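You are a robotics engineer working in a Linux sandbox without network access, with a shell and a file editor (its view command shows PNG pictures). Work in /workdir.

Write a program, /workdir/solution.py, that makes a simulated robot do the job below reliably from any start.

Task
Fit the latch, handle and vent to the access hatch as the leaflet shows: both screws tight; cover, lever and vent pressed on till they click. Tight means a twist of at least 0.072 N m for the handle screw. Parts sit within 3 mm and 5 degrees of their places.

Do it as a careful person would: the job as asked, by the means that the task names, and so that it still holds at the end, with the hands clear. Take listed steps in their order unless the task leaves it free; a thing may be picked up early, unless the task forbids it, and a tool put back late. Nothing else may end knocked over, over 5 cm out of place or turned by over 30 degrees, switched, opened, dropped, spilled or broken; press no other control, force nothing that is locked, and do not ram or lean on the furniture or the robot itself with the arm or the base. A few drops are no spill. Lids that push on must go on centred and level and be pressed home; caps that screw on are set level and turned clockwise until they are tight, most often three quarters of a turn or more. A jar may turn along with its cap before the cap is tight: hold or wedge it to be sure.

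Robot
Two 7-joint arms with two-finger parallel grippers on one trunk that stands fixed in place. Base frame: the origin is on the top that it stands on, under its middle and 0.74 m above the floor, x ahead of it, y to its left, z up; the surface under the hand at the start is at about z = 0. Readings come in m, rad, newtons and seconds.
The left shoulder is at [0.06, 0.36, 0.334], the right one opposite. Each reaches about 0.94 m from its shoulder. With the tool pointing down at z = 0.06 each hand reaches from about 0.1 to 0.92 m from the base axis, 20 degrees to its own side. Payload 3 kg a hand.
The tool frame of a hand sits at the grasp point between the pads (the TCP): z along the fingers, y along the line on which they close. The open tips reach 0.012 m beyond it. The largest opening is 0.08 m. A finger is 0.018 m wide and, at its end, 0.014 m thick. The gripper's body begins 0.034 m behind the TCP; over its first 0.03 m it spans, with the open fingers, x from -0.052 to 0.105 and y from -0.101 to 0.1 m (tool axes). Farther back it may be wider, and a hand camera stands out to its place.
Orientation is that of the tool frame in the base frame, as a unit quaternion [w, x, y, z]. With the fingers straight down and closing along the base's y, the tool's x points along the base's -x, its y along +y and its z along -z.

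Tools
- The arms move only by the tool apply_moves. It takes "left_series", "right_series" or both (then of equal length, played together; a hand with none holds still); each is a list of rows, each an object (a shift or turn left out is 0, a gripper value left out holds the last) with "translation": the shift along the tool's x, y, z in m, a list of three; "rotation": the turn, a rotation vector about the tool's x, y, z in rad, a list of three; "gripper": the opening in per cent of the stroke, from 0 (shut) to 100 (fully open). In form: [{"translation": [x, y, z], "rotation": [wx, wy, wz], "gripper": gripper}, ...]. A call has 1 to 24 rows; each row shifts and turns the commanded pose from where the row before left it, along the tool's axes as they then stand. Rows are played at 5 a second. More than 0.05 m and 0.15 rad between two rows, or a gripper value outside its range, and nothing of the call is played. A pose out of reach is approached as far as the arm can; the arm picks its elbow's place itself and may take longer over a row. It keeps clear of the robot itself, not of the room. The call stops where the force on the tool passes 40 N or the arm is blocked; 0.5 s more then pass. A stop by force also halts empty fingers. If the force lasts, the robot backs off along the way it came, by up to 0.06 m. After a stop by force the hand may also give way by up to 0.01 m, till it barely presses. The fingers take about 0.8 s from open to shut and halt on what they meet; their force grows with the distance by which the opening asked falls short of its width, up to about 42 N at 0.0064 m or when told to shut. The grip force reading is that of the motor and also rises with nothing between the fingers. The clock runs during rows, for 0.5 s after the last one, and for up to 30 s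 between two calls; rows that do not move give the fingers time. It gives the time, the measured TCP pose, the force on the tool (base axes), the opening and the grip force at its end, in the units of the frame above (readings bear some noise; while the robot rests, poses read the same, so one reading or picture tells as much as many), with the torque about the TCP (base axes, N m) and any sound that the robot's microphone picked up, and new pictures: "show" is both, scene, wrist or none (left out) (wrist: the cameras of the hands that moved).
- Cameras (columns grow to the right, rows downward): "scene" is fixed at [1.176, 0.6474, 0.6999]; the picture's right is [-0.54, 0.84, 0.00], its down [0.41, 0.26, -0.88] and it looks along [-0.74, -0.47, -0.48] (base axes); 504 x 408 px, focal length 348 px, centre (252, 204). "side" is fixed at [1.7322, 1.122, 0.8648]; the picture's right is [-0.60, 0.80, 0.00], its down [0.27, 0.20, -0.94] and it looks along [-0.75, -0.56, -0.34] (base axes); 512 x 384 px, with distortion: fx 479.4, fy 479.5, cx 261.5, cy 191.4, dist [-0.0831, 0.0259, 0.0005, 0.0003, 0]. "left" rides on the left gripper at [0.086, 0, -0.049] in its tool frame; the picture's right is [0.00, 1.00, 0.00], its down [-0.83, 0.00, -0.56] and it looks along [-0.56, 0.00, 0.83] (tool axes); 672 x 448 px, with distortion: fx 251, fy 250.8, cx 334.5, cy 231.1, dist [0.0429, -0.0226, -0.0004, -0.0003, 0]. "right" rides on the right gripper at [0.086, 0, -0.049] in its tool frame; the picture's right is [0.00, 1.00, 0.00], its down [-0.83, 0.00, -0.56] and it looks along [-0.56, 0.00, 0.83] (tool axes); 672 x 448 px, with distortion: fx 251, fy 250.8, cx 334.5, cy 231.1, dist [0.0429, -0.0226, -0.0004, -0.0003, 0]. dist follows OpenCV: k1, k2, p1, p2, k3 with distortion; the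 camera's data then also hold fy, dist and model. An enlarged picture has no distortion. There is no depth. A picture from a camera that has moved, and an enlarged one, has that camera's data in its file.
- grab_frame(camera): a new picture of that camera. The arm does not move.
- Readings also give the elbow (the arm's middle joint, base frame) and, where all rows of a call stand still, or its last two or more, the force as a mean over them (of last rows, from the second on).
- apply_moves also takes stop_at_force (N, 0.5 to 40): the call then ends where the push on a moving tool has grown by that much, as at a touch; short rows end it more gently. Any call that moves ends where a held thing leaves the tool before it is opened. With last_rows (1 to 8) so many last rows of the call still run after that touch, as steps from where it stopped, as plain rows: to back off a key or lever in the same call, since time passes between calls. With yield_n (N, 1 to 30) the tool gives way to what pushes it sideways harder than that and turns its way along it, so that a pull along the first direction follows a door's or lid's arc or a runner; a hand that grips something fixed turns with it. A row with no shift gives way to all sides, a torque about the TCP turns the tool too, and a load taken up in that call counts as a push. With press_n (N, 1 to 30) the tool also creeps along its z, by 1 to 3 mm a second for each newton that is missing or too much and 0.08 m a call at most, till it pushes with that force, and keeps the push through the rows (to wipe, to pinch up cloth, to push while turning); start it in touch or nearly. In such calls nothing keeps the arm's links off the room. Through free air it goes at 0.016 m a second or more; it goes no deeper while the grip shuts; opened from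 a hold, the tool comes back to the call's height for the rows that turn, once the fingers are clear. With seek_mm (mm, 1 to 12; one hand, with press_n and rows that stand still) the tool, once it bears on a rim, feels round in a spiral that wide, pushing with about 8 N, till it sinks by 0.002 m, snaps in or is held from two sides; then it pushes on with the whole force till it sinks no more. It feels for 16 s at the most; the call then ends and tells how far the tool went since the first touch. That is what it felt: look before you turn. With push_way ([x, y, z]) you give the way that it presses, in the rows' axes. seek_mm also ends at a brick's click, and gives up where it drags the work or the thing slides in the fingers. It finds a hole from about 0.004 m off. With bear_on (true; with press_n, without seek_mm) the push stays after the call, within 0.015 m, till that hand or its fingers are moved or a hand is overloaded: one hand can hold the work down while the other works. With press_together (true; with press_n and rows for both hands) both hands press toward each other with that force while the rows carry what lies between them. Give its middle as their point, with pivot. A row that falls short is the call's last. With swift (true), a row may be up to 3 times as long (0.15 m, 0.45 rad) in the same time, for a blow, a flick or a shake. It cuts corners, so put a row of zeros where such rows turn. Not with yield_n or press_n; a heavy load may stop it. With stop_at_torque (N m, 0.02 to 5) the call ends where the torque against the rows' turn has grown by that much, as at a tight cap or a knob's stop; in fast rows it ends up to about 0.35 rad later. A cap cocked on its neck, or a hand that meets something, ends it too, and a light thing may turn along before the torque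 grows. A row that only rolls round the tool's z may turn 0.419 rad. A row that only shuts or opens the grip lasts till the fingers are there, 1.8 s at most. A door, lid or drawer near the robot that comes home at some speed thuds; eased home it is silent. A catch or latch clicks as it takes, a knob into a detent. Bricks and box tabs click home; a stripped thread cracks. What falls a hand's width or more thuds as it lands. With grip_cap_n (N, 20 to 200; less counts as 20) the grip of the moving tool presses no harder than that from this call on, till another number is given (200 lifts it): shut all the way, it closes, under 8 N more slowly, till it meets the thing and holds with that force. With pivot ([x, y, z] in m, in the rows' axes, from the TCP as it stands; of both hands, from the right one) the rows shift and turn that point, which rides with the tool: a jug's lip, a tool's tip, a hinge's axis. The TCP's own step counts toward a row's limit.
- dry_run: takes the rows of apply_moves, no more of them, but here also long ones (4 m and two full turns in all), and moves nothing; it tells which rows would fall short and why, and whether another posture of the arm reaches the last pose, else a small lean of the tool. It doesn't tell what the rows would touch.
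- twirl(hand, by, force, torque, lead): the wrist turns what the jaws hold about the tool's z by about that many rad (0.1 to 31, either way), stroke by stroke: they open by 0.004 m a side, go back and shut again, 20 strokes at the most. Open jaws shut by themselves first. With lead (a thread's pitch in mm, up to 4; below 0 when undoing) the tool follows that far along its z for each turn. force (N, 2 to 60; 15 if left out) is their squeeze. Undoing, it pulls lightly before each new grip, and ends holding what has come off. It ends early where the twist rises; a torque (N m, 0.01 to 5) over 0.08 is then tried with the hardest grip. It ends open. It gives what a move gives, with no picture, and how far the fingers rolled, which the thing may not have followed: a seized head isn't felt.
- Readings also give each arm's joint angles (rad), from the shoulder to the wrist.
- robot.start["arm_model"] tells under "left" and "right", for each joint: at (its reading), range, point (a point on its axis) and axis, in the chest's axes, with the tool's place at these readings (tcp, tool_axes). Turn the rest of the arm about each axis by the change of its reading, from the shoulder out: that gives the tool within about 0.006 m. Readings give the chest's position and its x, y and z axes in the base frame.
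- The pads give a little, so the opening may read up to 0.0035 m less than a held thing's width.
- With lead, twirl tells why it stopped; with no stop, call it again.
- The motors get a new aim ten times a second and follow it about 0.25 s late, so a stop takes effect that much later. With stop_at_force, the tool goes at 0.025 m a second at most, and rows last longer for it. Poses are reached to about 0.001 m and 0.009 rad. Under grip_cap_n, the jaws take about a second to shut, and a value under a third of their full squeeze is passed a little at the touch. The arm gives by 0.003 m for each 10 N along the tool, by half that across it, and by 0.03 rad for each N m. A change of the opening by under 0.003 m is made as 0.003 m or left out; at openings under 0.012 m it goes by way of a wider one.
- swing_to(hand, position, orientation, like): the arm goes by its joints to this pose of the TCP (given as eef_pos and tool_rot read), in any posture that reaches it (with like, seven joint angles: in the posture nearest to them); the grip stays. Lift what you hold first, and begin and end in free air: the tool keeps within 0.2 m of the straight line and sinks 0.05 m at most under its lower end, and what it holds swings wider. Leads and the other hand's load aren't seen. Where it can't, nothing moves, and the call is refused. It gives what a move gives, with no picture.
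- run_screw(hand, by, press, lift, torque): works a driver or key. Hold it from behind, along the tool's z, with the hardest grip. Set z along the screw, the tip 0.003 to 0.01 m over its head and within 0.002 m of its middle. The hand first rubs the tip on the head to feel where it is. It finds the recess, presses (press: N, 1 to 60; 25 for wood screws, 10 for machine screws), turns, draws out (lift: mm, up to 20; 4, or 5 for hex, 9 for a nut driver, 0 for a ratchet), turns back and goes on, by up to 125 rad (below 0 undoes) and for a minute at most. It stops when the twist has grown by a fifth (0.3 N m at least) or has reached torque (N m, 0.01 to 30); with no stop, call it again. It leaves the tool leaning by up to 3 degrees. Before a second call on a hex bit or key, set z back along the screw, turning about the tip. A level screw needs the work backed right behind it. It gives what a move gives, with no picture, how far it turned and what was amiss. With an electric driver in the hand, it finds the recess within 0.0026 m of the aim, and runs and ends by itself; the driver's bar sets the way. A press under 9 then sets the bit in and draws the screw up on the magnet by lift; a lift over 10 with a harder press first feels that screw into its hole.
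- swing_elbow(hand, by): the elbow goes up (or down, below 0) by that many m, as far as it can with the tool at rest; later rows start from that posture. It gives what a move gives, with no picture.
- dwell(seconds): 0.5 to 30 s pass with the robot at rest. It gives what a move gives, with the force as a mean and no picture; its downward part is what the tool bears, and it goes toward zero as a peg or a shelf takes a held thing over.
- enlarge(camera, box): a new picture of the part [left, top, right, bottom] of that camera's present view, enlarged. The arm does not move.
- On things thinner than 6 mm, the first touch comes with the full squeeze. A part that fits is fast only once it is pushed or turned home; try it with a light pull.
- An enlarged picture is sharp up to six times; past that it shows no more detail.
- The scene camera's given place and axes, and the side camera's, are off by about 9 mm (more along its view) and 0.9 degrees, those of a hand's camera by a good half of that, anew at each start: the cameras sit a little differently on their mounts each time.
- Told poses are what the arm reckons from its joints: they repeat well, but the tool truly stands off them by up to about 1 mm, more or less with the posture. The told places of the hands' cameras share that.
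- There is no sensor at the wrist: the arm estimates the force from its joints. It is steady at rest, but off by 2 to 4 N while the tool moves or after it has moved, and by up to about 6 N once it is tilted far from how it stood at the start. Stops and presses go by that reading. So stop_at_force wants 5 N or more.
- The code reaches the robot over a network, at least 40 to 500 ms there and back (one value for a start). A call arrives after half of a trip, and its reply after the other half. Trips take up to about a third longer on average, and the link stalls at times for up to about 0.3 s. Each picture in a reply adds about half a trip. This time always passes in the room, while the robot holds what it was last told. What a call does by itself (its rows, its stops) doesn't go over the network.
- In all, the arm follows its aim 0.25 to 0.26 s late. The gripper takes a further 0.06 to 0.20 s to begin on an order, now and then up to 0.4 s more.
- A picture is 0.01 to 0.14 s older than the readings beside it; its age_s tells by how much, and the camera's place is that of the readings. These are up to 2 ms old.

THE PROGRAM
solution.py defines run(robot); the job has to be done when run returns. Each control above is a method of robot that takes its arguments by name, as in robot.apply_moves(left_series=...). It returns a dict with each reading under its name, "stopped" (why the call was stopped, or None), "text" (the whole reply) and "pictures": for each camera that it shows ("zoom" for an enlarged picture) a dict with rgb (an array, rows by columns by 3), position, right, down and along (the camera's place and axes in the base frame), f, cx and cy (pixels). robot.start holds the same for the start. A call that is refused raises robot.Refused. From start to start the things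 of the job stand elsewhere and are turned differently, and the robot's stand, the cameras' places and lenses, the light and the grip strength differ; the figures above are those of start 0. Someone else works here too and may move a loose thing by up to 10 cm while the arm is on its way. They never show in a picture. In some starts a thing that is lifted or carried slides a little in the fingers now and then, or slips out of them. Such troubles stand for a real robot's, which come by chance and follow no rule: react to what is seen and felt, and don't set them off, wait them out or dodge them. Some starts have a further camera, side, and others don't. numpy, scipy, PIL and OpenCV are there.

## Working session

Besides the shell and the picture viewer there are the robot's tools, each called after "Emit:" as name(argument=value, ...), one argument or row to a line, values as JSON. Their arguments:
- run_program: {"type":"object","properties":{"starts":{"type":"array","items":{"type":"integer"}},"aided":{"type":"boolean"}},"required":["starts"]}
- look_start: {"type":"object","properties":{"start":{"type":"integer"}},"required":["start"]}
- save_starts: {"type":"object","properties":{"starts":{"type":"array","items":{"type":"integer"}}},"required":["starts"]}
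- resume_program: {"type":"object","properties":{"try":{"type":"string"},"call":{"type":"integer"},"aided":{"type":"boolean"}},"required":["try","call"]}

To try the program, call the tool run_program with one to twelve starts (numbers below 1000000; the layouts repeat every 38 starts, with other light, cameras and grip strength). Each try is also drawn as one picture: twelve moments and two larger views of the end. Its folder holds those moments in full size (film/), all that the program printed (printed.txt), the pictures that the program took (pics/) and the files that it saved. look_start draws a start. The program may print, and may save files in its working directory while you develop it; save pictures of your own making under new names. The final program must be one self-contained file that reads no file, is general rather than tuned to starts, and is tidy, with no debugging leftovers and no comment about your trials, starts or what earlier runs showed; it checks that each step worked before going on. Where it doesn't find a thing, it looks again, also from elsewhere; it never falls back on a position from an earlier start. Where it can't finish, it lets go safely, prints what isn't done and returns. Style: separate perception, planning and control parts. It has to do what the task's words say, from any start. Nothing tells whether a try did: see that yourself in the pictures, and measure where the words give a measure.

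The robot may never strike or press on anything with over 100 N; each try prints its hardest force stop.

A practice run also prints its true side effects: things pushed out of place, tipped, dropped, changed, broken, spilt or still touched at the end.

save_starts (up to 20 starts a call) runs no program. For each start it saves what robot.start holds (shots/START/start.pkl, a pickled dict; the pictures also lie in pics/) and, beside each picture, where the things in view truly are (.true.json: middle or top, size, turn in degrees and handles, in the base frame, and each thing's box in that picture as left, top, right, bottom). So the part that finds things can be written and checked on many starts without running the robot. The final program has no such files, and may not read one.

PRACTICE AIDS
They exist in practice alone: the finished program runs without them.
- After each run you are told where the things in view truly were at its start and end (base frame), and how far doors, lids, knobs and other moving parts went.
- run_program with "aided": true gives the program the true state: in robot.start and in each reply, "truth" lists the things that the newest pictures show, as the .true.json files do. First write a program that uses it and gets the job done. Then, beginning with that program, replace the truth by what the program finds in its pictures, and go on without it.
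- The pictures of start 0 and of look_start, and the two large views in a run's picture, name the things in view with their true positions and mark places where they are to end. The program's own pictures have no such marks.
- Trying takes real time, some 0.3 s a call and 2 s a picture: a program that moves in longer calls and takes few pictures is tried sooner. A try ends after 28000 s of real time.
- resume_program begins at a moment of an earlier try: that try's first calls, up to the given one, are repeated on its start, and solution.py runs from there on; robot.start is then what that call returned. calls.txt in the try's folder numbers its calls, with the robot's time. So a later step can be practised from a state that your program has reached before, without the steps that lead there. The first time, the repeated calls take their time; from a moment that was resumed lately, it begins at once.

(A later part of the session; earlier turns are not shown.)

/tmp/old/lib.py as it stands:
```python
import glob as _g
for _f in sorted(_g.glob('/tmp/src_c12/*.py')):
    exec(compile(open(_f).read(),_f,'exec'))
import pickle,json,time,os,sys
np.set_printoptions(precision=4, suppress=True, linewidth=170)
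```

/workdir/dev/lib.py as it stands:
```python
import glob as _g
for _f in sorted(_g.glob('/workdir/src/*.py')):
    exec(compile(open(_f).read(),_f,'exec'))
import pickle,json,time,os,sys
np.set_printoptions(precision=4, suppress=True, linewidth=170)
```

```bash
cd /workdir; cat src/j_job.py
```

```text
# ======================================================================================
# The job
# ======================================================================================

# How many millimetres short of home a part may be, and how many degrees askew: once it has entered
# its seat and only has to be pushed on, and when it is fitted. A screw is fitted when it stands in its hole.
ENTERED = {LATCH: (35, 7), SPINDLE: (5, 7), CASSETTE: (11, 25), PLATE: (1.5, 4), SCREW: (8, 6.5),
           COVER: (5, 7), LEVER: (12, 7), VENT: (8, 10)}
FITTED = {**ENTERED, LATCH: (1.5, 5), CASSETTE: (2.5, 8), COVER: (1.5, 3), LEVER: (2, 4), VENT: (1.5, 3)}
SCREWED_DOWN = {SCREW: (2.5, 12)}


class Job:
    ATTEMPTS = 10
    SNAP_FORCES = (20, 31, 37)
    SCREW_TORQUE = 0.12
    # How many millimetres aside a part is aimed, try by try.
    AIMS = np.array([(0, 0), (0, 0), (0.9, 0), (-0.9, 0), (0, 0.9), (0, -0.9), (1.3, 1.3), (-1.3, -1.3), (1.3, -1.3), (-1.3, 1.3)])
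    # For the parts that the fingertips press: the height to press at, and the opening to do it with.
    PRESSED = {CASSETTE: (11.5 * MM, 17 * MM), COVER: (14.8 * MM, 30 * MM), VENT: (20.7 * MM, 20 * MM)}

    def __init__(self, robot):
        self.robot, self.world = robot, World()
        self.pair = [Handling(Hand(robot, side, self.world)) for side in ("right", "left")]
        self.handling = self.pair[0]
        self.cramps = 0

    @property
    def hand(self):
        return self.handling.hand

    @property
    def sight(self):
        return self.handling.sight

    def steps(self):
        fitting = [(f"fit the {part.name}", functools.partial(self.fit, part)) for part in self.world.parts]
        cover = [part.kind for part in self.world.parts].index(COVER)
        return [("find the hatch and the parts", self.get_ready), *fitting[:cover],
                ("tighten the screws", self.tighten_screws), *fitting[cover:]]

    def get_ready(self):
        world = self.world
        world.bench = look_for_bench([handling.hand for handling in self.pair[::-1]])
        world.driver.pose = world.bench @ DRIVER_IN_HOLDER
        poses = [world.bench @ frame((x, y, 0.25), downward(0)) for x in (0, 0.25, 0.5) for y in (0, 0.1, 0.2)]
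        self.pair.sort(key=lambda handling: sum(len(handling.hand.arm.postures(pose)) > 0 for pose in poses))
        idle, self.handling = self.pair
        idle.rest()
        self.sight.survey()

    # Sharing the work between the hands

    def roles(self):
        """The helping and the working hand. They swap after every second time that the work was cramped."""
        return self.pair[::-1] if self.cramps // 2 % 2 else self.pair

    def use(self, handling):
        if handling is not self.handling:
            self.handling.rest()
            self.handling = handling
        if not self.sight.is_calibrated:
            self.sight.calibrate()

    def give_driver(self, holder):
        """Sees to it that the driver is in that hand, or else in its holder."""
        for handling in self.pair:
            if handling.held is self.world.driver and handling is not holder:
                self.use(handling)
                self.return_driver()
        if holder is not None and holder.held is not self.world.driver:
            self.use(holder)
            self.take_driver()

    def arrange_for_fitting(self):
        """Where the work was cramped, the helping hand holds the tall driver out of the way."""
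        helper, worker = self.roles()
        self.give_driver(helper if self.cramps % 2 or helper.held is self.world.driver else None)
        self.use(worker)

    # Fitting a part

    def fit(self, part):
        self.arrange_for_fitting()
        kind, pose = part.kind, self.look_at_seat(part)
        is_there = self.sits(part, pose, ENTERED)
        if kind in (COVER, LEVER, VENT) and (kind is LEVER or part.presses > 1) and not self.has_snapped():
            is_there = False
        if not is_there and not any(self.deliver(part) for _ in range(5)):
            raise Trouble(f"the {part.name} can't be held the right way")
        if kind is LATCH:
            self.push_latch(part)
        elif kind in (COVER, VENT) or kind is CASSETTE and is_there and not self.sits(part, pose, FITTED):
            self.press(part)
        self.check(part)

    def has_snapped(self):
        return "snap" in self.world.sounds or "click" in self.world.sounds

    def sits(self, part, pose, limits):
        """Whether a part at that pose is in its seat, within the limits."""
        if pose is None:
            return False
        aside, out, angle = misfit(self.world, part, pose)
        return aside < 2.2 * MM and out < limits[part.kind][0] * MM and angle < limits[part.kind][1] * DEG

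    def look_at_seat(self, part):
        """The pose of a part that may be at its seat, if it is seen there."""
        if part.taken_from is None or self.handling.held is part or not may_be_at_seat(self.world, part):
            return None
        part.pose = self.sight.inspect(part)
        part.last_place = place_of(self.world.hatch.pose @ part.seat.home) if part.pose is None else None
        return part.pose

    def deliver(self, part):
        """Brings a part to its seat and lets go. Tells False if that takes a new plan or another grip."""
        hand, reach = self.hand, self.handling.fetch(part)
        self.world.sounds, part.presses = "", 0
        try:
            self.insert(part, reach)
        except Slid:
            hand.get_clear()
            return False
        is_lever = part.kind is LEVER
        if is_lever and holds_neck(inverse(hand.load[1])) and self.sits(part, hand.pose @ hand.load[1], ENTERED):
            self.snap_on(self.world.hatch.pose @ part.seat.home @ inverse(hand.load[1]))
        self.handling.let_go(reach.opening, [inverse(reach.tool) @ pose for pose in reach.out])
        return not is_lever or self.has_snapped()

    def align(self, part):
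        """Measures the part in the fingers, and the seat from the same place."""
        world = self.world
        seat = apply(release_pose(world, part), part.kind.corners).mean(0)
        size = (-0.035, 0.035) if part.kind is SCREW else (-0.055, 0.055)
        self.sight.measure_load(part)
        picture = self.hand.zoom(level_points(frame(seat * (1, 1, 0)), size, size, HATCH_TOP))
        self.sight.refit_hatch([picture], seat, anchor_of(world, part))

    def insert(self, part, reach):
        """Brings the held part into its seat. After a miss it looks again and aims a little aside."""
        hand, world = self.hand, self.world
        reach = reach._replace(held=hand.load[1])
        goal = inverse(world.hatch.pose) @ reach.tool @ reach.held
        way = world.hatch.pose[:3, :3] @ part.seat.way
        across = axes_from(way, EY if abs(way[2]) else EZ)[:, :2] * MM

        def aim():
            self.align(part)
            tool = world.hatch.pose @ goal @ inverse(hand.load[1])
            if not still_serves(hand, part, reach, tool):
                raise Slid(f"the {part.name} has slid in the fingers")
            end = moved(tool, across @ self.AIMS[part.misses % len(self.AIMS)])
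            hand.glide(moved(end, -way))
            return moved(end, -way), end

        hand.go(*reach.over[::-1], reach.tool, *reach.out, without=[part])
        aim()
        for _ in self.AIMS:
            (start, end), held = aim(), hand.load[1]
            is_in = hand.feel_along(end, step=3 * MM) < 1.5 * MM or self.sits(part, hand.pose @ held, ENTERED)
            if is_in and part.kind is SCREW:
                # A screw that misses its hole swings in the fingers without any force to speak of.
                hand.glide(start, step=4 * MM)
                self.sight.measure_load(part)
                is_in = not has_shifted(SCREW, held, hand.load[1], 3 * MM) and hand.feel_along(end, step=3 * MM) < 1.5 * MM
            if is_in:
                return
            part.misses += 1
            hand.glide(start, step=8 * MM)
        raise Trouble(f"the {part.name} does not go into its seat")

    def push_latch(self, latch):
        """Pushes the latch home by its faceplate, with a finger on either side of the bolt."""
        hand, world = self.hand, self.world
        home = world.hatch.pose @ latch.seat.home
        out = max((inverse(home) @ latch.pose)[1, 3], 0) + 8 * MM
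        hand.set_opening(24 * MM)
        ends = [home @ frame((0, 69 * MM, 13.5 * MM), downward(yaw)) for yaw in (90 * DEG, -90 * DEG)]
        paths = [[moved(end, home[:3, 1] * out + EZ * 0.05), moved(end, home[:3, 1] * out), end] for end in ends]
        above, before, end = hand.go_to_any(cheapest(hand.space(without=[latch]), hand.joints, [(0, p) for p in paths], 2))
        if hand.feel_along(before) < 2 * MM:
            hand.feel_along(end, step=3 * MM)
            latch.pose = home
        hand.glide(before, above)

    def snap_on(self, tool):
        """Pushes down past a pose of the tool, harder each time, till a part is heard to snap on."""
        for force in self.SNAP_FORCES:
            self.hand.glide(moved(tool, -EZ * 20 * MM), step=1.2 * MM, stop_at_force=force)
            if self.has_snapped():
                break
        self.hand.glide(self.hand.pose)

    def press(self, part):
        """Presses a part down with the fingertips, one of them on its highest side."""
        hand, world = self.hand, self.world
        height, opening = self.PRESSED[part.kind]
        top = world.hatch.pose @ part.seat.home @ shift(z=height + Grasps.TIP)
        hand.set_opening(opening)
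        tools = [frame(place_of(top), downward(yaw_of(top) + yaw)) for yaw in np.arange(12) * 30 * DEG]
        room = hand.space(without=[part]).hand_gaps([moved(tool, EZ * 3 * MM) for tool in tools])
        options = [(10 * abs(tool[:3, 0] @ part.pose[:3, 2]), [moved(tool, EZ * 0.05), tool])
                   for tool, gap in zip(tools, room) if gap > 0.5 * MM]
        above, tool = hand.go_to_any(cheapest(hand.space(without=[part]), hand.joints, options, 3))
        part.presses += 1
        if part.kind is CASSETTE:
            hand.feel_along(tool, step=2 * MM)
        elif hand.feel_along(moved(tool, EZ * 2 * MM)) < 12 * MM:
            self.snap_on(tool)
        hand.glide(above)
        part.pose = seated_like(world, part, part.pose)

    def check(self, part):
        """Looks whether the part is at home in its seat."""
        pose = self.sight.inspect(part)
        if pose is None:
            raise Trouble(f"the {part.name} is not at its seat")
        part.pose = pose
        if not self.sits(part, pose, FITTED):
            aside, out, angle = misfit(self.world, part, pose)
            raise Trouble(f"the {part.name} is {aside / MM:.1f} mm beside its seat, {out / MM:.1f} mm out of it "
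                          f"and {angle / DEG:.0f} degrees askew")
        if part.kind in (COVER, LEVER, VENT) and not self.has_snapped():
            raise Trouble(f"the {part.name} was not heard to snap on")
        part.pose, part.fitted = pose if part.kind is SCREW else seated_like(self.world, part, pose), True

    # The screws

    def tighten_screws(self):
        """Drives each screw home, puts the driver back, and looks whether the heads are down."""
        screws = [part for part in self.world.parts if part.kind is SCREW]
        for screw in screws:
            if not screw.fitted:
                self.fit(screw)
        for screw in screws:
            if not screw.is_tight:
                self.drive(screw)
        self.give_driver(None)
        for screw in screws:
            pose = self.look_at_seat(screw)
            screw.fitted, screw.is_tight = self.sits(screw, pose, ENTERED), screw.is_tight and self.sits(screw, pose, SCREWED_DOWN)
        if not all(screw.is_tight for screw in screws):
            raise Trouble("a screw is not tight")

    def take_driver(self):
        hand, driver = self.hand, self.world.driver
        upright = self.world.bench @ DRIVER_IN_HOLDER
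        points = apply(upright, DRIVER.corners)
        pictures = self.sight.views(points[points[:, 2] > 0.08], 0.22, 45 * DEG, 2, without=[driver])
        fit = self.sight.match(driver, pictures, [upright @ turn(EZ, yaw * DEG) for yaw in range(-80, 81, 20)],
                               spread(2, 2, 0.5, 2, 2, 8), 4 * MM, 2)
        if fit.score < 0.55:
            raise Trouble("the driver is not in its holder")
        driver.pose = fit.pose
        from_behind = grasps_of(DRIVER).poses[:, 2, 2] < -0.999
        transfer = best_transfer(Access(hand, DRIVER, driver.pose, 20 * MM, [driver], -0.08 * EZ, wanted=from_behind))
        if not transfer:
            raise Cramped("the hand can't get at the driver")
        self.handling.take(driver, transfer[1])

    def drive(self, screw):
        """Sets the bit over a screw and runs it in, till the twist rises with the head down."""
        worker = self.roles()[1]
        self.give_driver(worker)
        self.use(worker)
        hand, world, driver = self.hand, self.world, self.world.driver

        def tool_at(yaw, height):
            return flat(*apply(screw.pose, SCREW_TOP) + EZ * height, yaw) @ inverse(hand.load[1])

        head, solids = apply(screw.pose, SCREW.corners), world.solids([screw])
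        options = []
        for yaw in np.arange(12) * 30 * DEG:
            poses = [tool_at(yaw, 0.04), tool_at(yaw, -0.015)]
            if hand.space().hand_gaps(poses).min() > 15 * MM:
                options.append((3 * hidden(head, place_of(poses[1] @ hand.TOLD_MOUNT), solids).mean(), poses))
        above = hand.go_to_any(cheapest(hand.space(), hand.joints, options, 3))[0]
        yaw = yaw_of(above @ hand.load[1])
        for height in (25 * MM, 14 * MM):
            self.sight.measure_load(driver)
            hand.glide(tool_at(yaw, height))
            if not self.sight.glance(screw, spread(1.5, 1.5, 0.3, 1, 1, 0), 0.55):
                hand.glide(above)
                screw.fitted = False
                raise Trouble(f"the {screw.name} is not where it was")
        hand.glide(tool_at(yaw, 5 * MM))
        reply = hand.read(self.robot.run_screw(hand=hand.side, by=120, press=10, lift=4, torque=self.SCREW_TORQUE))
        hand.aim, head_down = hand.pose, apply(world.hatch.pose @ screw.seat.home, SCREW_TOP)
        is_down = place_of(hand.pose @ hand.load[1])[2] < head_down[2] - 1.5 * MM
        hand.glide(moved(hand.pose, EZ * 0.045))
        # The hatch may have turned along in the end.
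        self.sight.locate_hatch()
        screw.is_tight = "twist has grown" in (reply["stopped"] or "") and is_down
        screw.fitted = screw.is_tight
        if not screw.is_tight:
            raise Trouble(f"the {screw.name} did not get tight")
        screw.pose = seated_like(world, screw, screw.pose)

    def return_driver(self):
        hand, world, driver = self.hand, self.world, self.world.driver
        self.sight.measure_load(driver)
        for yaw in (0, 12, -12, 22, -22, 45, -45, 90, -90, 135, -135, 180):
            upright = DRIVER_IN_HOLDER @ turn(EZ, yaw * DEG)
            transfer = plan_leaving(hand, driver, world.bench @ upright, -0.072 * EZ)
            if transfer:
                break
        else:
            raise Trouble("the driver can't be got to its holder")
        reach = transfer[1]
        hand.go(*reach.over[::-1], reach.tool, *reach.out, without=[driver])
        for x, y in 2 * MM * self.AIMS:
            self.sight.measure_load(driver)
            tool = world.bench @ shift(x, y) @ upright @ inverse(hand.load[1])
            hand.glide(moved(tool, EZ * 0.072))
            if hand.feel_along(tool) < 4 * MM:
                return self.handling.let_go(reach.opening, [inverse(reach.tool) @ pose for pose in reach.out])
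            hand.glide(moved(tool, EZ * 0.075))
        raise Trouble("the driver does not go into its holder")

    # Going on after trouble

    def recover(self, attempt):
        """Gets the hand clear and brings what is known up to date, more thoroughly every other time."""
        hand, handling = self.hand, self.handling
        handling.note_drop()
        hand.get_clear()
        if self.world.is_surveyed and self.sight.is_calibrated:
            self.sight.locate_hatch()
            if attempt % 2 and handling.held is None:
                self.sight.review()
            elif attempt % 2 and handling.held is not self.world.driver:
                handling.empty_hand()

    def insist(self, name, step):
        self.world.sounds, self.cramps = "", 0
        for attempt in range(self.ATTEMPTS):
            try:
                if attempt:
                    self.recover(attempt - 1)
                step()
                return True
            except Exception as trouble:
                print(f"Trouble while trying to {name}: {trouble}.")
                if isinstance(trouble, Cramped) or len(self.world.mishaps) > 2:
                    self.cramps += 1
                    self.world.mishaps.clear()
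        return False

    def withdraw(self):
        """Leaves both hands empty and clear of everything."""
        self.handling.put_away()
        self.give_driver(None)
        self.hand.get_clear()

    def run(self):
        steps = self.steps()
        while steps and self.insist(*steps[0]):
            steps.pop(0)
        self.insist("get the hand clear", self.withdraw)
        print("Not done: " + ", ".join(name for name, _ in steps) + "." if steps else "Done.")


def run(robot):
    Job(robot).run()
```

```bash
cd /workdir; cat src/f_moves.py
```

```text
# ======================================================================================
# Planning: getting a part from where it lies to its seat
# ======================================================================================

# How far above its place a part may be let go where the fingertips would touch first.
RAISES = (0, 1 * MM, 2.5 * MM)
# A screw is led as deep into its hole as the fingertips allow, since it may tip over as it drops.
SCREW_RAISES = (-3.5 * MM, -2 * MM, -1 * MM, *RAISES, 4.5 * MM)


def nudges(kind):
    """The nudges that the part will follow, the smallest first."""
    most = {SCREW: 45, LEVER: 15}.get(kind, 0 if kind.is_round else 30)
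    shifts = [0] if kind is SPINDLE else [0, -12 * MM, 12 * MM, -24 * MM, 24 * MM]
    pairs = itertools.product(np.arange(-most, most + 1, 15) * DEG, shifts)
    return sorted(pairs, key=lambda nudge: abs(nudge[0]) + 25 * abs(nudge[1]))


def sources(hand, part, without=()):
    """The accesses to a loose part that leave room for the hand, the plainest first."""
    for nudge in nudges(part.kind):
        for play in (8 * MM,) if any(nudge) else (8 * MM, 4 * MM):
            access = Access(hand, part.kind, part.pose, play, [part, *without], nudge=nudge)
            if access.usable.any():
                yield access


def release_pose(world, part):
    return world.hatch.pose @ moved(part.seat.home, part.seat.short)


def seated_like(world, part, pose):
    """The pose of the part at its seat that is most like the given one."""
    return min((world.hatch.pose @ part.seat.home @ copy for copy in part.kind.symmetries),
               key=lambda home: difference(home, pose)[1])


def misfit(world, part, pose):
    """How far a part at that pose is beside its way into the seat, how far short of home, and by what angle."""
    home, way = seated_like(world, part, pose), world.hatch.pose[:3, :3] @ unit(part.seat.way)
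    offset = apply(pose, part.kind.middle) - apply(home, part.kind.middle)
    angle = angle_between(pose[:3, 2], home[:3, 2]) if part.kind.is_round else difference(pose, home)[1]
    return np.linalg.norm(np.cross(offset, way)), -offset @ way, angle


def may_be_at_seat(world, part):
    if part.pose is None:
        seat = place_of(world.hatch.pose @ part.seat.home)
        return part.last_place is None or np.linalg.norm((part.last_place - seat)[:2]) < 0.06
    aside, out, angle = misfit(world, part, part.pose)
    return aside < 6 * MM and -6 * MM < out < 0.04 and angle < 20 * DEG


def is_on_spindle(world, pose):
    return np.linalg.norm((place_of(pose) - place_of(world.hatch.pose @ SPINDLE_AXIS))[:2]) < 8 * MM and pose[2, 2] > 0.9


def drooping_like(world, pose):
    """The pose near the given one in which the lever rests on the spindle before it is pressed on."""
    quarters = round(yaw_of(inverse(world.hatch.pose) @ pose) / (90 * DEG))
    return world.hatch.pose @ SPINDLE_AXIS @ flat(0, 0, 71 * MM, quarters * 90 * DEG) @ turn(EY, 6 * DEG)


def has_room(world, part, pose):
    """Whether the part can be at that pose without being inside another thing."""
    return Solids(world.solids([part])).gaps(Solids(part.kind.shape.solids), [pose]).min() > -3 * MM


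def has_shifted(kind, before, after, tolerance):
    return np.linalg.norm(apply(before, kind.corners) - apply(after, kind.corners), axis=1).max() > tolerance


def anchor_of(world, part):
    """The thing that shows best where the part's seat is."""
    kind = {SCREW: PLATE, COVER: PLATE, LEVER: COVER}.get(part.kind)
    return next((other for other in world.parts if other.kind is kind), world.hatch)


def shows_enough(hand, kind, grasps):
    """With which grasps the hand's camera can tell where a part is. A screw must point past its own head."""
    if kind is not SCREW:
        return True
    cosines = unit(grasps.poses[:, :3] @ hand.TOLD_MOUNT[:, 3])[:, 2]
    return (cosines < math.cos(13 * DEG)) & (cosines > math.cos(65 * DEG)) & (grasps.widths < 15 * MM)


def holds_neck(poses):
    """Whether tools at these poses in the lever's frame hold it by the neck from above, and so can press it on."""
    return (np.hypot(poses[..., 0, 3], poses[..., 1, 3]) < 9 * MM) & (poses[..., 2, 2] < -math.cos(25 * DEG))


def seat_accesses(hand, part, without=(), grasps=None, raised=0.0):
    """The accesses to a part's seat, with their costs. The lever can also wait there for a better grip."""
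    grasps, world = grasps or grasps_of(part.kind), hand.world
    pose, way = moved(release_pose(world, part), EZ * raised), world.hatch.pose[:3, :3] @ part.seat.way
    options = [(0, 0, shows_enough(hand, part.kind, grasps))]
    if part.kind is LEVER:
        waiting = [(4, 0, ~holds_neck(grasps.poses))] + [(7, yaw, True) for yaw in (90, 180, 270)]
        is_waiting = part.pose is not None and is_on_spindle(world, part.pose)
        options = [(0, 0, holds_neck(grasps.poses))] + [(cost + 10 * is_waiting, *rest) for cost, *rest in waiting]
    return [(cost, Access(hand, part.kind, pose @ turn(EZ, yaw * DEG), 5 * MM, [part, *without], way, grasps, wanted))
            for cost, yaw, wanted in options]


def plan_delivery(hand, part):
    """The reach by which the part that the hand holds gets to its seat."""
    for raised in SCREW_RAISES if part.kind is SCREW else RAISES:
        transfer = best_transfer(Choice(seat_accesses(hand, part, (), Grasps.in_use(hand), raised)))
        if transfer:
            return transfer[1]
    return None


def still_serves(hand, part, reach, tool):
    """Whether a reach to a part's seat can be used with the tool at another pose, as the part is held by now."""
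    distance, angle = difference(inverse(reach.held), inverse(hand.load[1]))
    return distance < 5 * MM and angle < 10 * DEG and hand.space(reach.opening, [part]).hand_gaps([tool])[0] > -1 * MM


def plan_leaving(hand, part, pose, way=-0.03 * EZ):
    """The cost and the reach by which the part that the hand holds gets to a pose."""
    for raised in RAISES:
        transfer = best_transfer(Access(hand, part.kind, moved(pose, EZ * raised), 5 * MM, [part], way, Grasps.in_use(hand)))
        if transfer:
            return transfer[0] + 400 * raised, transfer[1]
    return None


def stopovers(world, part):
    """Poses in which the part can wait on the hatch's top, clear of its holes and of what is on it."""
    kind, others = part.kind, Solids(world.solids([part, world.hatch]))
    own = Solids(kind.shape.solids)
    spots = ((-40, -42), (45, 50), (-62, -48), (65, 52)) if kind.radius < 0.05 else ((-25, -45), (30, 45), (0, 0))
    for (x, y), up, step in itertools.product(spots, kind.ups, range(1 if kind in (VENT, CASSETTE) else 12)):
        yaw = 150 * DEG * step
        pose = world.hatch.pose @ kind.lying(up, x * MM, y * MM, yaw, HATCH_TOP + 0.5 * MM)
        corners = apply(inverse(world.hatch.pose) @ pose, kind.corners)[:, :2]
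        if np.all(np.abs(corners) < (0.135, 0.105)) and others.gaps(own, [pose]).min() > 8 * MM:
            yield pose


def parking_places(world, part, keep_out):
    """Poses on the bench, with room around them and away from the solids that are to be kept clear."""
    kind = part.kind
    grid = apply(world.bench, [(x, y, 0) for x in np.arange(-0.08, 0.55, 0.015) for y in np.arange(-0.06, 0.25, 0.015)])
    low = Solids(world.solids([part]) + keep_out).distances(grid + 10 * MM * EZ).min(1) - kind.radius
    high = Solids(world.solids([part]) + keep_out).distances(grid + 70 * MM * EZ).min(1) - kind.radius
    room = np.min([low, 0.6 * high, 0.02 - 1.5 * (world.overhang(grid) + kind.radius)], 0)
    up = max(kind.ups, key=lambda up: up @ (part.pose[2, :3] if part.pose is not None else EZ))
    for rank in range(5):
        best = np.argmax(room)
        if room[best] > 3 * MM:
            for step in range(1 if kind in (VENT, CASSETTE) else 8):
                yield rank, kind.lying(up, *grid[best, :2], yaw_of(world.bench) + 135 * DEG * step, 0.5 * MM)
        room[np.linalg.norm(grid - grid[best], axis=1) < 0.04] = -1


def as_held(hand, pose):
    """The pose in which the held part is when the fingers come straight down at the place of another pose."""
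    kind, held = hand.load
    tool = frame((0, 0, Grasps.TIP), downward(yaw_of(pose)))
    lowest = min(apply(tool @ held, kind.corners)[:, 2].min(), 0)
    offset = apply(pose, kind.middle) - apply(tool @ held, kind.middle)
    return moved(tool @ held, (*offset[:2], apply(pose, kind.corners)[:, 2].min() + 1 * MM - lowest))


def rank_stopovers(hand, part, seat):
    """The stopovers with the cost of getting on from there.

    Those from which the part can go straight to its seat come first, then those that lie most like them.
    """
    onward = [Access(hand, part.kind, moved(pose, -EZ * 0.7 * MM), 8 * MM, [part], wanted=seat.usable)
              for pose in stopovers(hand.world, part)]
    good = []
    for access in sorted(onward, key=lambda access: np.min(seat.grasps.costs + access.priors + seat.priors))[:16]:
        transfer = best_transfer(access, seat, patience=8)
        good += [(transfer[0], access.pose)] if transfer else []
    ups = [pose[2, :3] for _, pose in good] or [EZ]
    rest = [(20 + 10 * min(angle_between(access.pose[2, :3], up) for up in ups), access.pose) for access in onward]
    return [(cost, moved(pose, EZ * 0.7 * MM)) for cost, pose in sorted(good + rest, key=lambda place: round(place[0], 1))]


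def plan_putting(hand, part, places, source=None):
    """The reaches at the source (if the part is not held yet) and at the best of the places (cost, pose)."""
    best, found = (np.inf,), 0
    for cost, pose in places:
        if cost + 1 > best[0] or found >= 4:
            break
        if source is None:
            transfer = plan_leaving(hand, part, pose)
        else:
            transfer = best_transfer(source, Access(hand, part.kind, pose, 5 * MM, [part], wanted=source.usable),
                                     patience=8)
        if transfer:
            best, found = min(best, (cost + transfer[0], *transfer[1:]), key=lambda option: option[0]), found + 1
    return best[1:]


def plan_fetch(hand, part, places, seat=None):
    """The reach by which to take a part so that it can go to its seat, or else to one of places()."""
    for source in itertools.islice(sources(hand, part), 6):
        direct = seat and best_transfer(source, seat)
        if direct:
            return direct[1]
        reaches = best_transfer(source) and plan_putting(hand, part, places(), source)
        if reaches:
            return reaches[0]
    return None


def some_reaches(accesses, count=40):
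    """Reaches with the hand turned in many different ways."""
    found = []
    for access in itertools.islice(accesses, 8):
        costs = access.costs + access.grasps.costs[access.grasp]
        while costs.min() < np.inf and len(found) < count:
            row = np.argmin(costs)
            found += filter(None, [access.reach(row)])
            costs[np.einsum("nij,ij->n", access.tools[:, :3, :3], access.tools[row, :3, :3]) > 2.97] = np.inf
    return found


def swept_by(reach, kind):
    """The solids of hand and part along a reach."""
    hand = hand_shape(reach.opening)
    return ([solid for pose in (reach.tool, *reach.out) for solid in hand.placed(pose)]
            + [solid for pose in (reach.tool, *reach.over) for solid in kind.shape.placed(pose @ reach.held)])


def blockers_of(solids, things):
    """The things that are in the way of the solids."""
    return [thing for thing in things
            if Solids(solids).gaps(Solids(thing.kind.shape.solids), [thing.pose]).min() < 2.5 * MM]


# ======================================================================================
# Planning: moving the hatch
# ======================================================================================

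def hatch_solids(world):
    """The hatch with all that is in or on it, in its own frame."""
    riders = [solid for part in world.riders() for solid in part.kind.shape.placed(inverse(world.hatch.pose) @ part.pose)]
    return HATCH.shape.solids + riders


def leaves_seats_free(world, hatches):
    """For which of the hatch's poses the hand has room at all the seats that are still empty."""
    room, free = Solids(SURROUNDINGS.placed(world.bench) + world.solids([world.hatch, *world.parts])), True
    for part in (part for part in world.parts if not part.fitted and part.kind in (LATCH, COVER, VENT)):
        if part.kind is LATCH:
            tools = [frame((-0.062, 0.17, 0.035), downward(yaw)) for yaw in (90 * DEG, -90 * DEG)]
        else:
            tools = [frame((*part.seat.home[:2, 3], 0.065), downward(yaw * DEG)) for yaw in (0, 90, 180, 270)]
        gaps = [room.gaps(hand_solids(30 if part.kind is LATCH else 70), hatches @ tool, 0.02, 0.0).min(1) for tool in tools]
        free &= np.sum(np.array(gaps) > 8 * MM, 0) >= (2 if part.kind is COVER else 1)
    return free


def hatch_path(start, goal):
    distance, angle = difference(start, goal)
    count = max(2, math.ceil(distance / 0.02 + angle / (10 * DEG)))
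    return np.array([blend(start, goal, share) for share in np.linspace(0, 1, count + 1)])


def plan_drag(hand, path, without=()):
    """How the hand can drag the hatch furthest along the path: its poses, its opening and the posture."""
    world, best = hand.world, None
    for (point, yaw, opening), flip in itertools.product(HATCH_WALLS, (0, math.pi)):
        space = Space(world, hand.arm, opening, None, [world.hatch, *world.riders(), *without])
        grasp = frame(point, downward(yaw + flip))
        tools = path @ grasp
        lift = EZ * 45 * MM
        riders = hatch_solids(world)[len(HATCH.shape.solids):]
        if riders and Solids(riders).gaps(space.hand, [grasp]).min() < 3 * MM:
            continue
        free = np.minimum(space.hand_gaps(tools), space.hand_gaps([moved(tool, lift) for tool in tools])) > 5 * MM
        count = len(tools) if free.all() else int(np.argmin(free))
        while count > 1:
            posture, cost = space.best_posture(hand.joints, moved(tools[0], lift), *tools[:count],
                                               moved(tools[count - 1], lift))
            if posture is not None:
                best = min(best or (np.inf,), (cost + 400 * point[2] - 10 * count, tools[:count], opening, posture),
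                           key=lambda option: option[0])
                break
            count -= 1 + count // 5
    return best and best[1:]


def plan_hatch_move(hand, wishes=()):
    """A path for the hatch to where its seats are free and it keeps out of one of the wishes (lists of solids).

    Also gives the loose parts that have to go first, and the solids that they have to stay away from.
    """
    world, start = hand.world, hand.world.hatch.pose
    own, movable = Solids(hatch_solids(world)), [world.hatch, *world.parts]
    fixed = Solids(SURROUNDINGS.placed(world.bench)[1:] + world.solids(movable))
    steps = np.arange(-9, 10) * 15 * MM
    moves = np.array(list(itertools.product(steps, steps, np.arange(-11, 12) * 15 * DEG)))
    goals = np.array([flat(*(start[:3, 3] + (x, y, 0)), yaw_of(start) + yaw) for x, y, yaw in moves])
    costs = np.hypot(moves[:, 0], moves[:, 1]) + 0.1 * np.abs(moves[:, 2])
    corners = apply(inverse(world.bench), np.einsum("nij,cj->nci", goals[:, :3, :3], HATCH.corners[:8]) + goals[:, None, :3, 3])
    keep = np.nonzero(np.all(corners[..., :2] < world.BENCH_TOP[1], (1, 2)) & (costs > 0))[0]
    keep = keep[fixed.gaps(Solids(HATCH.shape.solids[:1]), goals[keep], 0.01).min(1) > 4 * MM]
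    keep = keep[leaves_seats_free(world, goals[keep])]
    if wishes:
        keep = keep[np.any([Solids(wish).gaps(own, goals[keep], 0.01, 0.0).min(1) > 8 * MM for wish in wishes], 0)]
    loose, options = [part for part in world.loose() if part not in world.riders()], []
    for index in keep[np.argsort(costs[keep])][:300]:
        path = hatch_path(start, goals[index])
        gaps = fixed.gaps(own, path, 0.01).min(1)
        if gaps.min() > min(gaps[0] - 1 * MM, 3 * MM):
            in_the_way = []
            for part in loose:
                gaps = Solids(part.kind.shape.placed(part.pose)).gaps(own, path, 0.01).min(1)
                in_the_way += [part] * bool(gaps.min() < min(gaps[0] - 1 * MM, 6 * MM))
            options.append((costs[index] + 0.07 * len(in_the_way), path, in_the_way))
    for _, path, in_the_way in sorted(options, key=lambda option: option[0])[:40]:
        done = 1
        while done < len(path) and (drag := plan_drag(hand, path[done - 1:], in_the_way)):
            done += len(drag[0]) - 1
        if done == len(path):
            yield path, in_the_way, [solid for pose in path for solid in HATCH.shape.placed(pose)[:1]]
```

```bash
cd /workdir; ls runs | tail -12; cat dev/rig.py; for d in runs/036_*; do echo == $d; grep -n -i -E "leant|lean|blocked|other arm|REFUSED" $d/log.txt | cut -c1-220 | head -8; done
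```

```text
034_start135
034_start137
034_start138
035_start139
036_start130
036_start138
036_start139
036_start155
036_start167
036_start172
036_start174
036_start183
# dev harness around the real job: logging, overlays, checkpoints
import lib
from h import *
STATE=dict(k=0,robot=None)
def f1(v): return '['+' '.join('%.1f'%x for x in v)+']'
def dshow(T): a,b=show(T); return f1(a)+f1(b)
import builtins
def both(*a,**k):
    with open('log.txt','a') as o: builtins.print(*a,file=o)
    if a[0].startswith(('Trouble','GAVE','END','Not done','Done')): builtins.print(*(str(x)[:110].replace('Trouble while trying to ','T ') for x in a))
import h
lib.print=h.print=print=both
def log(*a): print('  #%d t%.0f'%(STATE['robot'].n,STATE['robot'].last['t']),*a)
_bf=lib.best_fit
def bf(pictures,shape,poses,sp,reach,blockers,restarts=0,pivot=None,worth="merit"):
    f=_bf(pictures,shape,poses,sp,reach,blockers,restarts,pivot,worth); fr=sys._getframe(1); who=fr.f_code.co_name
    if who=='match': who=fr.f_back.f_code.co_name
    if who=='best_of': who='measure_load'
    if who=='fits_at_seat': who='inspect'
    if who!='search_part':
        name=[k.name for k in vars(lib).values() if isinstance(k,Kind) and k.shape is shape]; name=name[0] if name else 'hole' if shape is SCREW_HOLE else 'plate'; STATE['k']+=1
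        mid=apply(poses[0],shape.corners().mean(0)); P=frame(mid,pivot[:3,:3] if who=='measure_load' else None)
        log(f"{STATE['k']} {who} {name} s{f.score:.2f} sh{f.share:.2f} d",dshow(inverse(P)@f.pose@inverse(poses[0])@P))
        os.makedirs('my',exist_ok=True); ps=f.pictures[-2:]
        cv2.imwrite(f"my/{STATE['k']:03d}_{who}_{name}.jpg",np.hstack([overlay(p,shape,f.pose,f.camera(f.pictures.index(p)),blockers,gain=1.3) for p in ps]))
    return f
lib.best_fit=bf
def wrap_method(cls,name,before=None,after=None):
    f=getattr(cls,name)
    def g(self,*a,**k):
        if before: before(self,*a,**k)
        r=f(self,*a,**k)
        if after: after(self,r,*a,**k)
        return r
    setattr(cls,name,g)
lean=lambda T:np.arccos(min(1,-T[2,2]))/DEG
wrap_method(Handling,'take',lambda s,t,r:log('TAKE',t.name,'lean %.0f'%lean(r.tool),'open %.0f'%(r.opening/MM),'nudged'*r.is_nudged,'tcp',f1(place_of(inverse(r.held))/MM)),lambda s,_,t,r:log('gap %.1f'%(s.hand.opening/MM)))
wrap_method(Handling,'let_go',lambda s,*a:log('LETGO',s.held.name,'lean %.0f'%lean(s.hand.pose),'F',f1(s.hand.force),'at',dshow(inverse(s.world.hatch.pose)@s.hand.pose@s.hand.load[1])))
wrap_method(Handling,'drag_hatch',lambda s,g:log('DRAG',dshow(inverse(s.world.bench)@s.world.hatch.pose),'->',dshow(inverse(s.world.bench)@g)))
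wrap_method(Handling,'make_way',lambda s,p,at_seat:log('MAKEWAY',p.name,at_seat))
wrap_method(Handling,'rest',lambda s:log('REST',s.hand.side,s.held and s.held.name))
wrap_method(Sight,'calibrate',None,lambda s,*a:log('CALIB',s.hand.side,dshow(s.hand.mount)))
wrap_method(Handling,'park',lambda s,p,k:log('PARK',p.name))
wrap_method(Sight,'survey',None,lambda s,_:log('SURVEY',s.hand.side,'mount',dshow(s.hand.mount),'missing',[p.name for p in s.world.parts if p.pose is None]))
def rd(s,r,reply):
    if STATE['robot'] is None: return
    e=' | '.join(l for l in extra(reply).split(' | ') if l and not l.startswith(('stopped','the call','Enlarged','stops so far'))) if 'text' in reply else ''
    if reply.get('stopped') or e and reply is not s.robot.start: log('REPLY',(reply.get('stopped') or '').replace('stopped in ','').replace('the force on the tool changed by as much','touch')[:60],e[:330],'z %.1f'%(s.pose[2,3]/MM),'F',f1(s.force))
wrap_method(Hand,'read',None,rd)
import traceback
def traced(f):
    def g(*a,**k):
        try: return f(*a,**k)
        except Trouble: raise
        except Exception as e:
            if 'Refused' not in type(e).__name__: print('Trouble BUG',traceback.format_exc()[-100:]); print('TRACE',traceback.format_exc())
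            raise
    return g
for nm in ('get_ready','fit','tighten_screws','recover','withdraw'): setattr(Job,nm,traced(getattr(Job,nm)))
_si=lib.Slid.__init__
def si(s,*a): log('SLID',*a); _si(s,*a)
lib.Slid.__init__=si
def go(robot,ck=None,upto=None,patch=None):
    robot=Proxy(robot); t0=time.time()
    if ck: job,first,STATE['k']=restore(ck,robot)
    else: job,first=Job(robot),0
    STATE['robot']=robot
    if patch: patch(job)
    for i,(name,step) in list(enumerate(job.steps()))[first:upto]:
        print('STEP',i,name,'real %.0f'%(time.time()-t0))
        if not job.insist(name,step): print('GAVE UP',name); break
        checkpoint(str(i+1),robot,(job,i+1,STATE['k']))
    job.insist('get clear',job.withdraw)
    print('END real %.0f'%(time.time()-t0),'calls',robot.n,'t',robot.last['t'])
    return job
== runs/036_start130
8:  #48 t90 TAKE latch lean 7 open 44 nudged tcp [0.0 25.3 14.4]
15:  #60 t116 LETGO latch lean 8 F [-0.5 0.8 -0.3] at [43.0 39.5 55.8][-0.1 -0.0 -60.1]
17:  #67 t126 TAKE latch lean 0 open 28  tcp [0.0 43.0 14.5]
28:  #82 t149 LETGO latch lean 5 F [1.4 1.9 -1.5] at [-62.1 64.8 23.7][0.1 0.1 0.1]
34:  #99 t178 TAKE spindle lean 7 open 16  tcp [0.0 0.4 30.0]
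45:  #117 t204 LETGO spindle lean 6 F [0.3 1.8 5.5] at [-62.1 38.5 55.5][0.1 0.2 -90.0]
51:  #128 t220 TAKE cassette lean 0 open 32  tcp [0.0 0.0 17.2]
62:  #143 t244 LETGO cassette lean 1 F [0.1 0.6 0.9] at [-61.5 37.7 52.1][-0.3 -0.1 -15.0]
== runs/036_start138
8:  #48 t81 TAKE latch lean 0 open 28  tcp [0.0 43.0 23.5]
15:  #74 t125 TAKE latch lean 0 open 28  tcp [0.0 43.0 23.5]
26:  #89 t149 LETGO latch lean 3 F [-0.1 0.8 -0.7] at [-62.0 64.7 23.4][-0.0 -0.1 0.2]
32:  #105 t181 TAKE spindle lean 23 open 16  tcp [0.0 1.1 29.8]
37:REFUSED swing_to {'hand': '', 'position': [0.481, 0.147, 0.145], 'orientation': [0.141, 0.708, -0.675, 0.15], 'like': [0.522, 0.094, -0.076, 2.539, 0.918, 0.47, 1.242]} from [1.796, -0.656, -1.229, 2.861, 2.354, -0.39
38:REFUSED swing_to {'hand': '', 'position': [0.471, 0.195, 0.229], 'orientation': [0.01, 0.681, -0.648, 0.342], 'like': [1.159, -0.281, -0.653, 2.7, 1.636, 0.037, 0.463]} from [1.796, -0.656, -1.229, 2.861, 2.354, -0.39
39:REFUSED swing_to {'hand': '', 'position': [0.481, 0.147, 0.145], 'orientation': [0.141, 0.708, -0.675, 0.15], 'like': [0.522, 0.094, -0.076, 2.539, 0.918, 0.47, 1.242]} from [1.676, -0.442, -1.171, 2.545, 2.124, -0.18
47:  #123 t212 LETGO spindle lean 24 F [1.0 2.5 4.3] at [-61.7 37.9 56.5][0.1 -0.2 0.2]
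== runs/036_start139
8:  #52 t95 TAKE latch lean 8 open 28  tcp [0.0 44.0 16.6]
19:  #67 t121 LETGO latch lean 8 F [0.6 1.0 0.2] at [-62.1 64.1 23.0][-0.2 -0.1 -0.2]
25:  #83 t156 TAKE spindle lean 22 open 16  tcp [0.0 1.1 29.8]
30:REFUSED swing_to {'hand': '', 'position': [0.466, 0.154, 0.147], 'orientation': [0.134, 0.699, -0.689, 0.137], 'like': [0.918, 0.062, -0.47, 2.582, 0.889, 0.486, 1.242]} from [1.778, -0.567, -1.258, 2.819, 2.548, -0.3
31:REFUSED swing_to {'hand': '', 'position': [0.459, 0.198, 0.199], 'orientation': [0.032, 0.688, -0.649, 0.324], 'like': [1.348, -0.253, -0.864, 2.7, 1.718, 0.061, 0.37]} from [1.778, -0.567, -1.258, 2.819, 2.548, -0.36
32:REFUSED swing_to {'hand': '', 'position': [0.466, 0.154, 0.147], 'orientation': [0.134, 0.699, -0.689, 0.137], 'like': [0.918, 0.062, -0.47, 2.582, 0.889, 0.486, 1.242]} from [1.801, -0.442, -1.354, 2.524, 2.297, -0.1
39:  #99 t188 LETGO spindle lean 22 F [-0.3 0.2 0.8] at [-61.0 37.5 54.4][0.2 0.0 -0.1]
45:  #111 t208 TAKE cassette lean 0 open 32  tcp [0.0 0.0 17.2]
== runs/036_start155
9:  #49 t89 TAKE latch lean 0 open 28  tcp [0.0 43.0 25.7]
16:  #60 t108 LETGO latch lean 0 F [-0.2 0.1 -1.1] at [-310.5 43.8 1.1][0.2 0.5 -144.0]
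26:  #106 t184 TAKE latch lean 8 open 28  tcp [0.0 43.7 14.4]
50:  #137 t230 LETGO latch lean 7 F [0.0 -0.7 -2.3] at [-62.5 64.0 24.0][-0.2 -0.2 -0.1]
56:  #154 t264 TAKE spindle lean 45 open 32 nudged tcp [3.9 -0.0 30.9]
68:  #170 t300 LETGO spindle lean 45 F [-1.3 -0.4 1.9] at [-62.1 37.8 55.1][0.4 0.2 -180.0]
74:  #182 t316 TAKE cassette lean 23 open 56 nudged tcp [-1.1 4.0 14.8]
81:  #194 t348 LETGO cassette lean 21 F [-0.5 0.3 0.0] at [-40.3 -41.8 55.6][-0.1 -0.4 150.1]
== runs/036_start167
9:  #47 t86 TAKE latch lean 7 open 28  tcp [0.0 43.7 14.4]
18:  #60 t108 LETGO latch lean 11 F [0.3 0.3 0.4] at [-289.4 -4.2 0.8][0.0 -0.1 -57.6]
28:  #105 t186 TAKE latch lean 8 open 28  tcp [0.0 44.0 16.6]
39:  #120 t209 LETGO latch lean 8 F [-0.8 0.2 -0.2] at [-62.0 64.3 23.3][-0.3 -0.1 -0.1]
45:  #140 t250 TAKE spindle lean 23 open 16  tcp [0.0 1.1 29.8]
50:REFUSED swing_to {'hand': '', 'position': [0.517, 0.174, 0.187], 'orientation': [-0.05, -0.37, 0.88, -0.293], 'like': [1.443, 0.081, -1.13, 2.496, 1.202, 0.624, 0.102]} from [1.785, -0.658, -1.192, 2.889, 2.281, -0.38
51:REFUSED swing_to {'hand': '', 'position': [0.451, 0.187, 0.179], 'orientation': [-0.029, -0.568, 0.749, -0.339], 'like': [1.614, -0.288, -1.161, 2.693, 1.741, 0.119, -0.022]} from [1.785, -0.658, -1.192, 2.889, 2.281,
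52:REFUSED swing_to {'hand': '', 'position': [0.517, 0.174, 0.187], 'orientation': [-0.05, -0.37, 0.88, -0.293], 'like': [1.443, 0.081, -1.13, 2.496, 1.202, 0.624, 0.102]} from [1.824, -0.49, -1.363, 2.637, 1.862, -0.077
== runs/036_start172
9:  #50 t81 TAKE latch lean 0 open 28  tcp [0.0 43.0 16.7]
16:  #61 t102 LETGO latch lean 0 F [0.6 0.4 1.1] at [-70.9 324.5 1.0][0.3 -0.0 -146.1]
19:  #68 t114 TAKE second screw lean 8 open 35  tcp [9.8 -1.3 -7.9]
26:  #79 t136 LETGO second screw lean 7 F [1.1 1.1 -0.4] at [-209.4 348.6 6.2][5.3 -82.2 -20.1]
31:  #98 t170 TAKE latch lean 8 open 28  tcp [0.0 43.7 14.4]
42:  #114 t196 LETGO latch lean 7 F [2.0 1.7 -1.1] at [-62.3 64.5 22.6][0.1 0.0 0.0]
48:  #130 t230 TAKE spindle lean 23 open 16  tcp [0.0 1.1 29.8]
53:REFUSED swing_to {'hand': '', 'position': [0.55, 0.256, 0.146], 'orientation': [-0.021, 0.974, 0.105, 0.199], 'like': [-0.268, 0.165, 0.377, 2.511, -1.12, 0.199, -1.758]} from [-0.857, -0.047, 0.634, 2.927, -2.217, -0
== runs/036_start174
8:  #49 t80 TAKE latch lean 8 open 28  tcp [0.0 45.2 25.6]
19:  #64 t104 LETGO latch lean 8 F [-0.5 -2.0 -0.9] at [-62.0 63.9 22.9][-0.2 0.1 -0.1]
25:  #80 t134 TAKE spindle lean 23 open 16  tcp [0.0 1.1 29.8]
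30:REFUSED swing_to {'hand': '', 'position': [0.489, 0.201, 0.189], 'orientation': [-0.142, 0.706, 0.677, 0.152], 'like': [0.329, 0.052, 0.141, 2.396, -0.492, 0.934, -0.798]} from [-1.068, -0.073, 0.838, 2.946, -2.166, -
31:REFUSED swing_to {'hand': '', 'position': [0.493, 0.263, 0.158], 'orientation': [-0.072, 0.972, -0.001, 0.222], 'like': [-0.37, -0.011, 0.489, 2.671, -1.329, 0.193, -1.739]} from [-1.068, -0.073, 0.838, 2.946, -2.166,
40:  #99 t164 LETGO spindle lean 24 F [2.4 0.7 -1.6] at [-61.6 38.5 57.2][0.0 0.1 -180.0]
46:  #110 t178 TAKE cassette lean 0 open 32  tcp [0.0 0.0 17.2]
57:  #125 t200 LETGO cassette lean 1 F [2.7 -1.5 -0.2] at [-62.1 38.7 52.4][0.1 0.0 -14.8]
== runs/036_start183
8:  #50 t80 TAKE latch lean 0 open 28  tcp [0.0 43.0 23.5]
15:  #76 t124 TAKE latch lean 0 open 28  tcp [0.0 43.0 16.7]
26:  #94 t154 LETGO latch lean 0 F [-0.4 2.9 -1.4] at [-61.4 64.7 23.0][-0.2 -0.0 0.1]
32:  #113 t194 TAKE spindle lean 22 open 16  tcp [0.0 1.1 29.8]
37:REFUSED swing_to {'hand': '', 'position': [0.467, 0.153, 0.146], 'orientation': [0.137, 0.694, -0.693, 0.141], 'like': [1.779, 0.277, -1.333, 2.545, 1.159, 0.682, 1.062]} from [1.784, -0.583, -1.241, 2.834, 2.484, -0.
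44:  #129 t219 LETGO spindle lean 23 F [-0.5 1.3 4.5] at [-61.0 38.2 54.5][-0.1 0.0 0.2]
50:  #140 t236 TAKE cassette lean 0 open 32  tcp [0.0 0.0 17.2]
61:  #155 t258 LETGO cassette lean 1 F [1.9 0.7 0.1] at [-62.7 37.5 51.2][0.0 0.1 -29.9]
```

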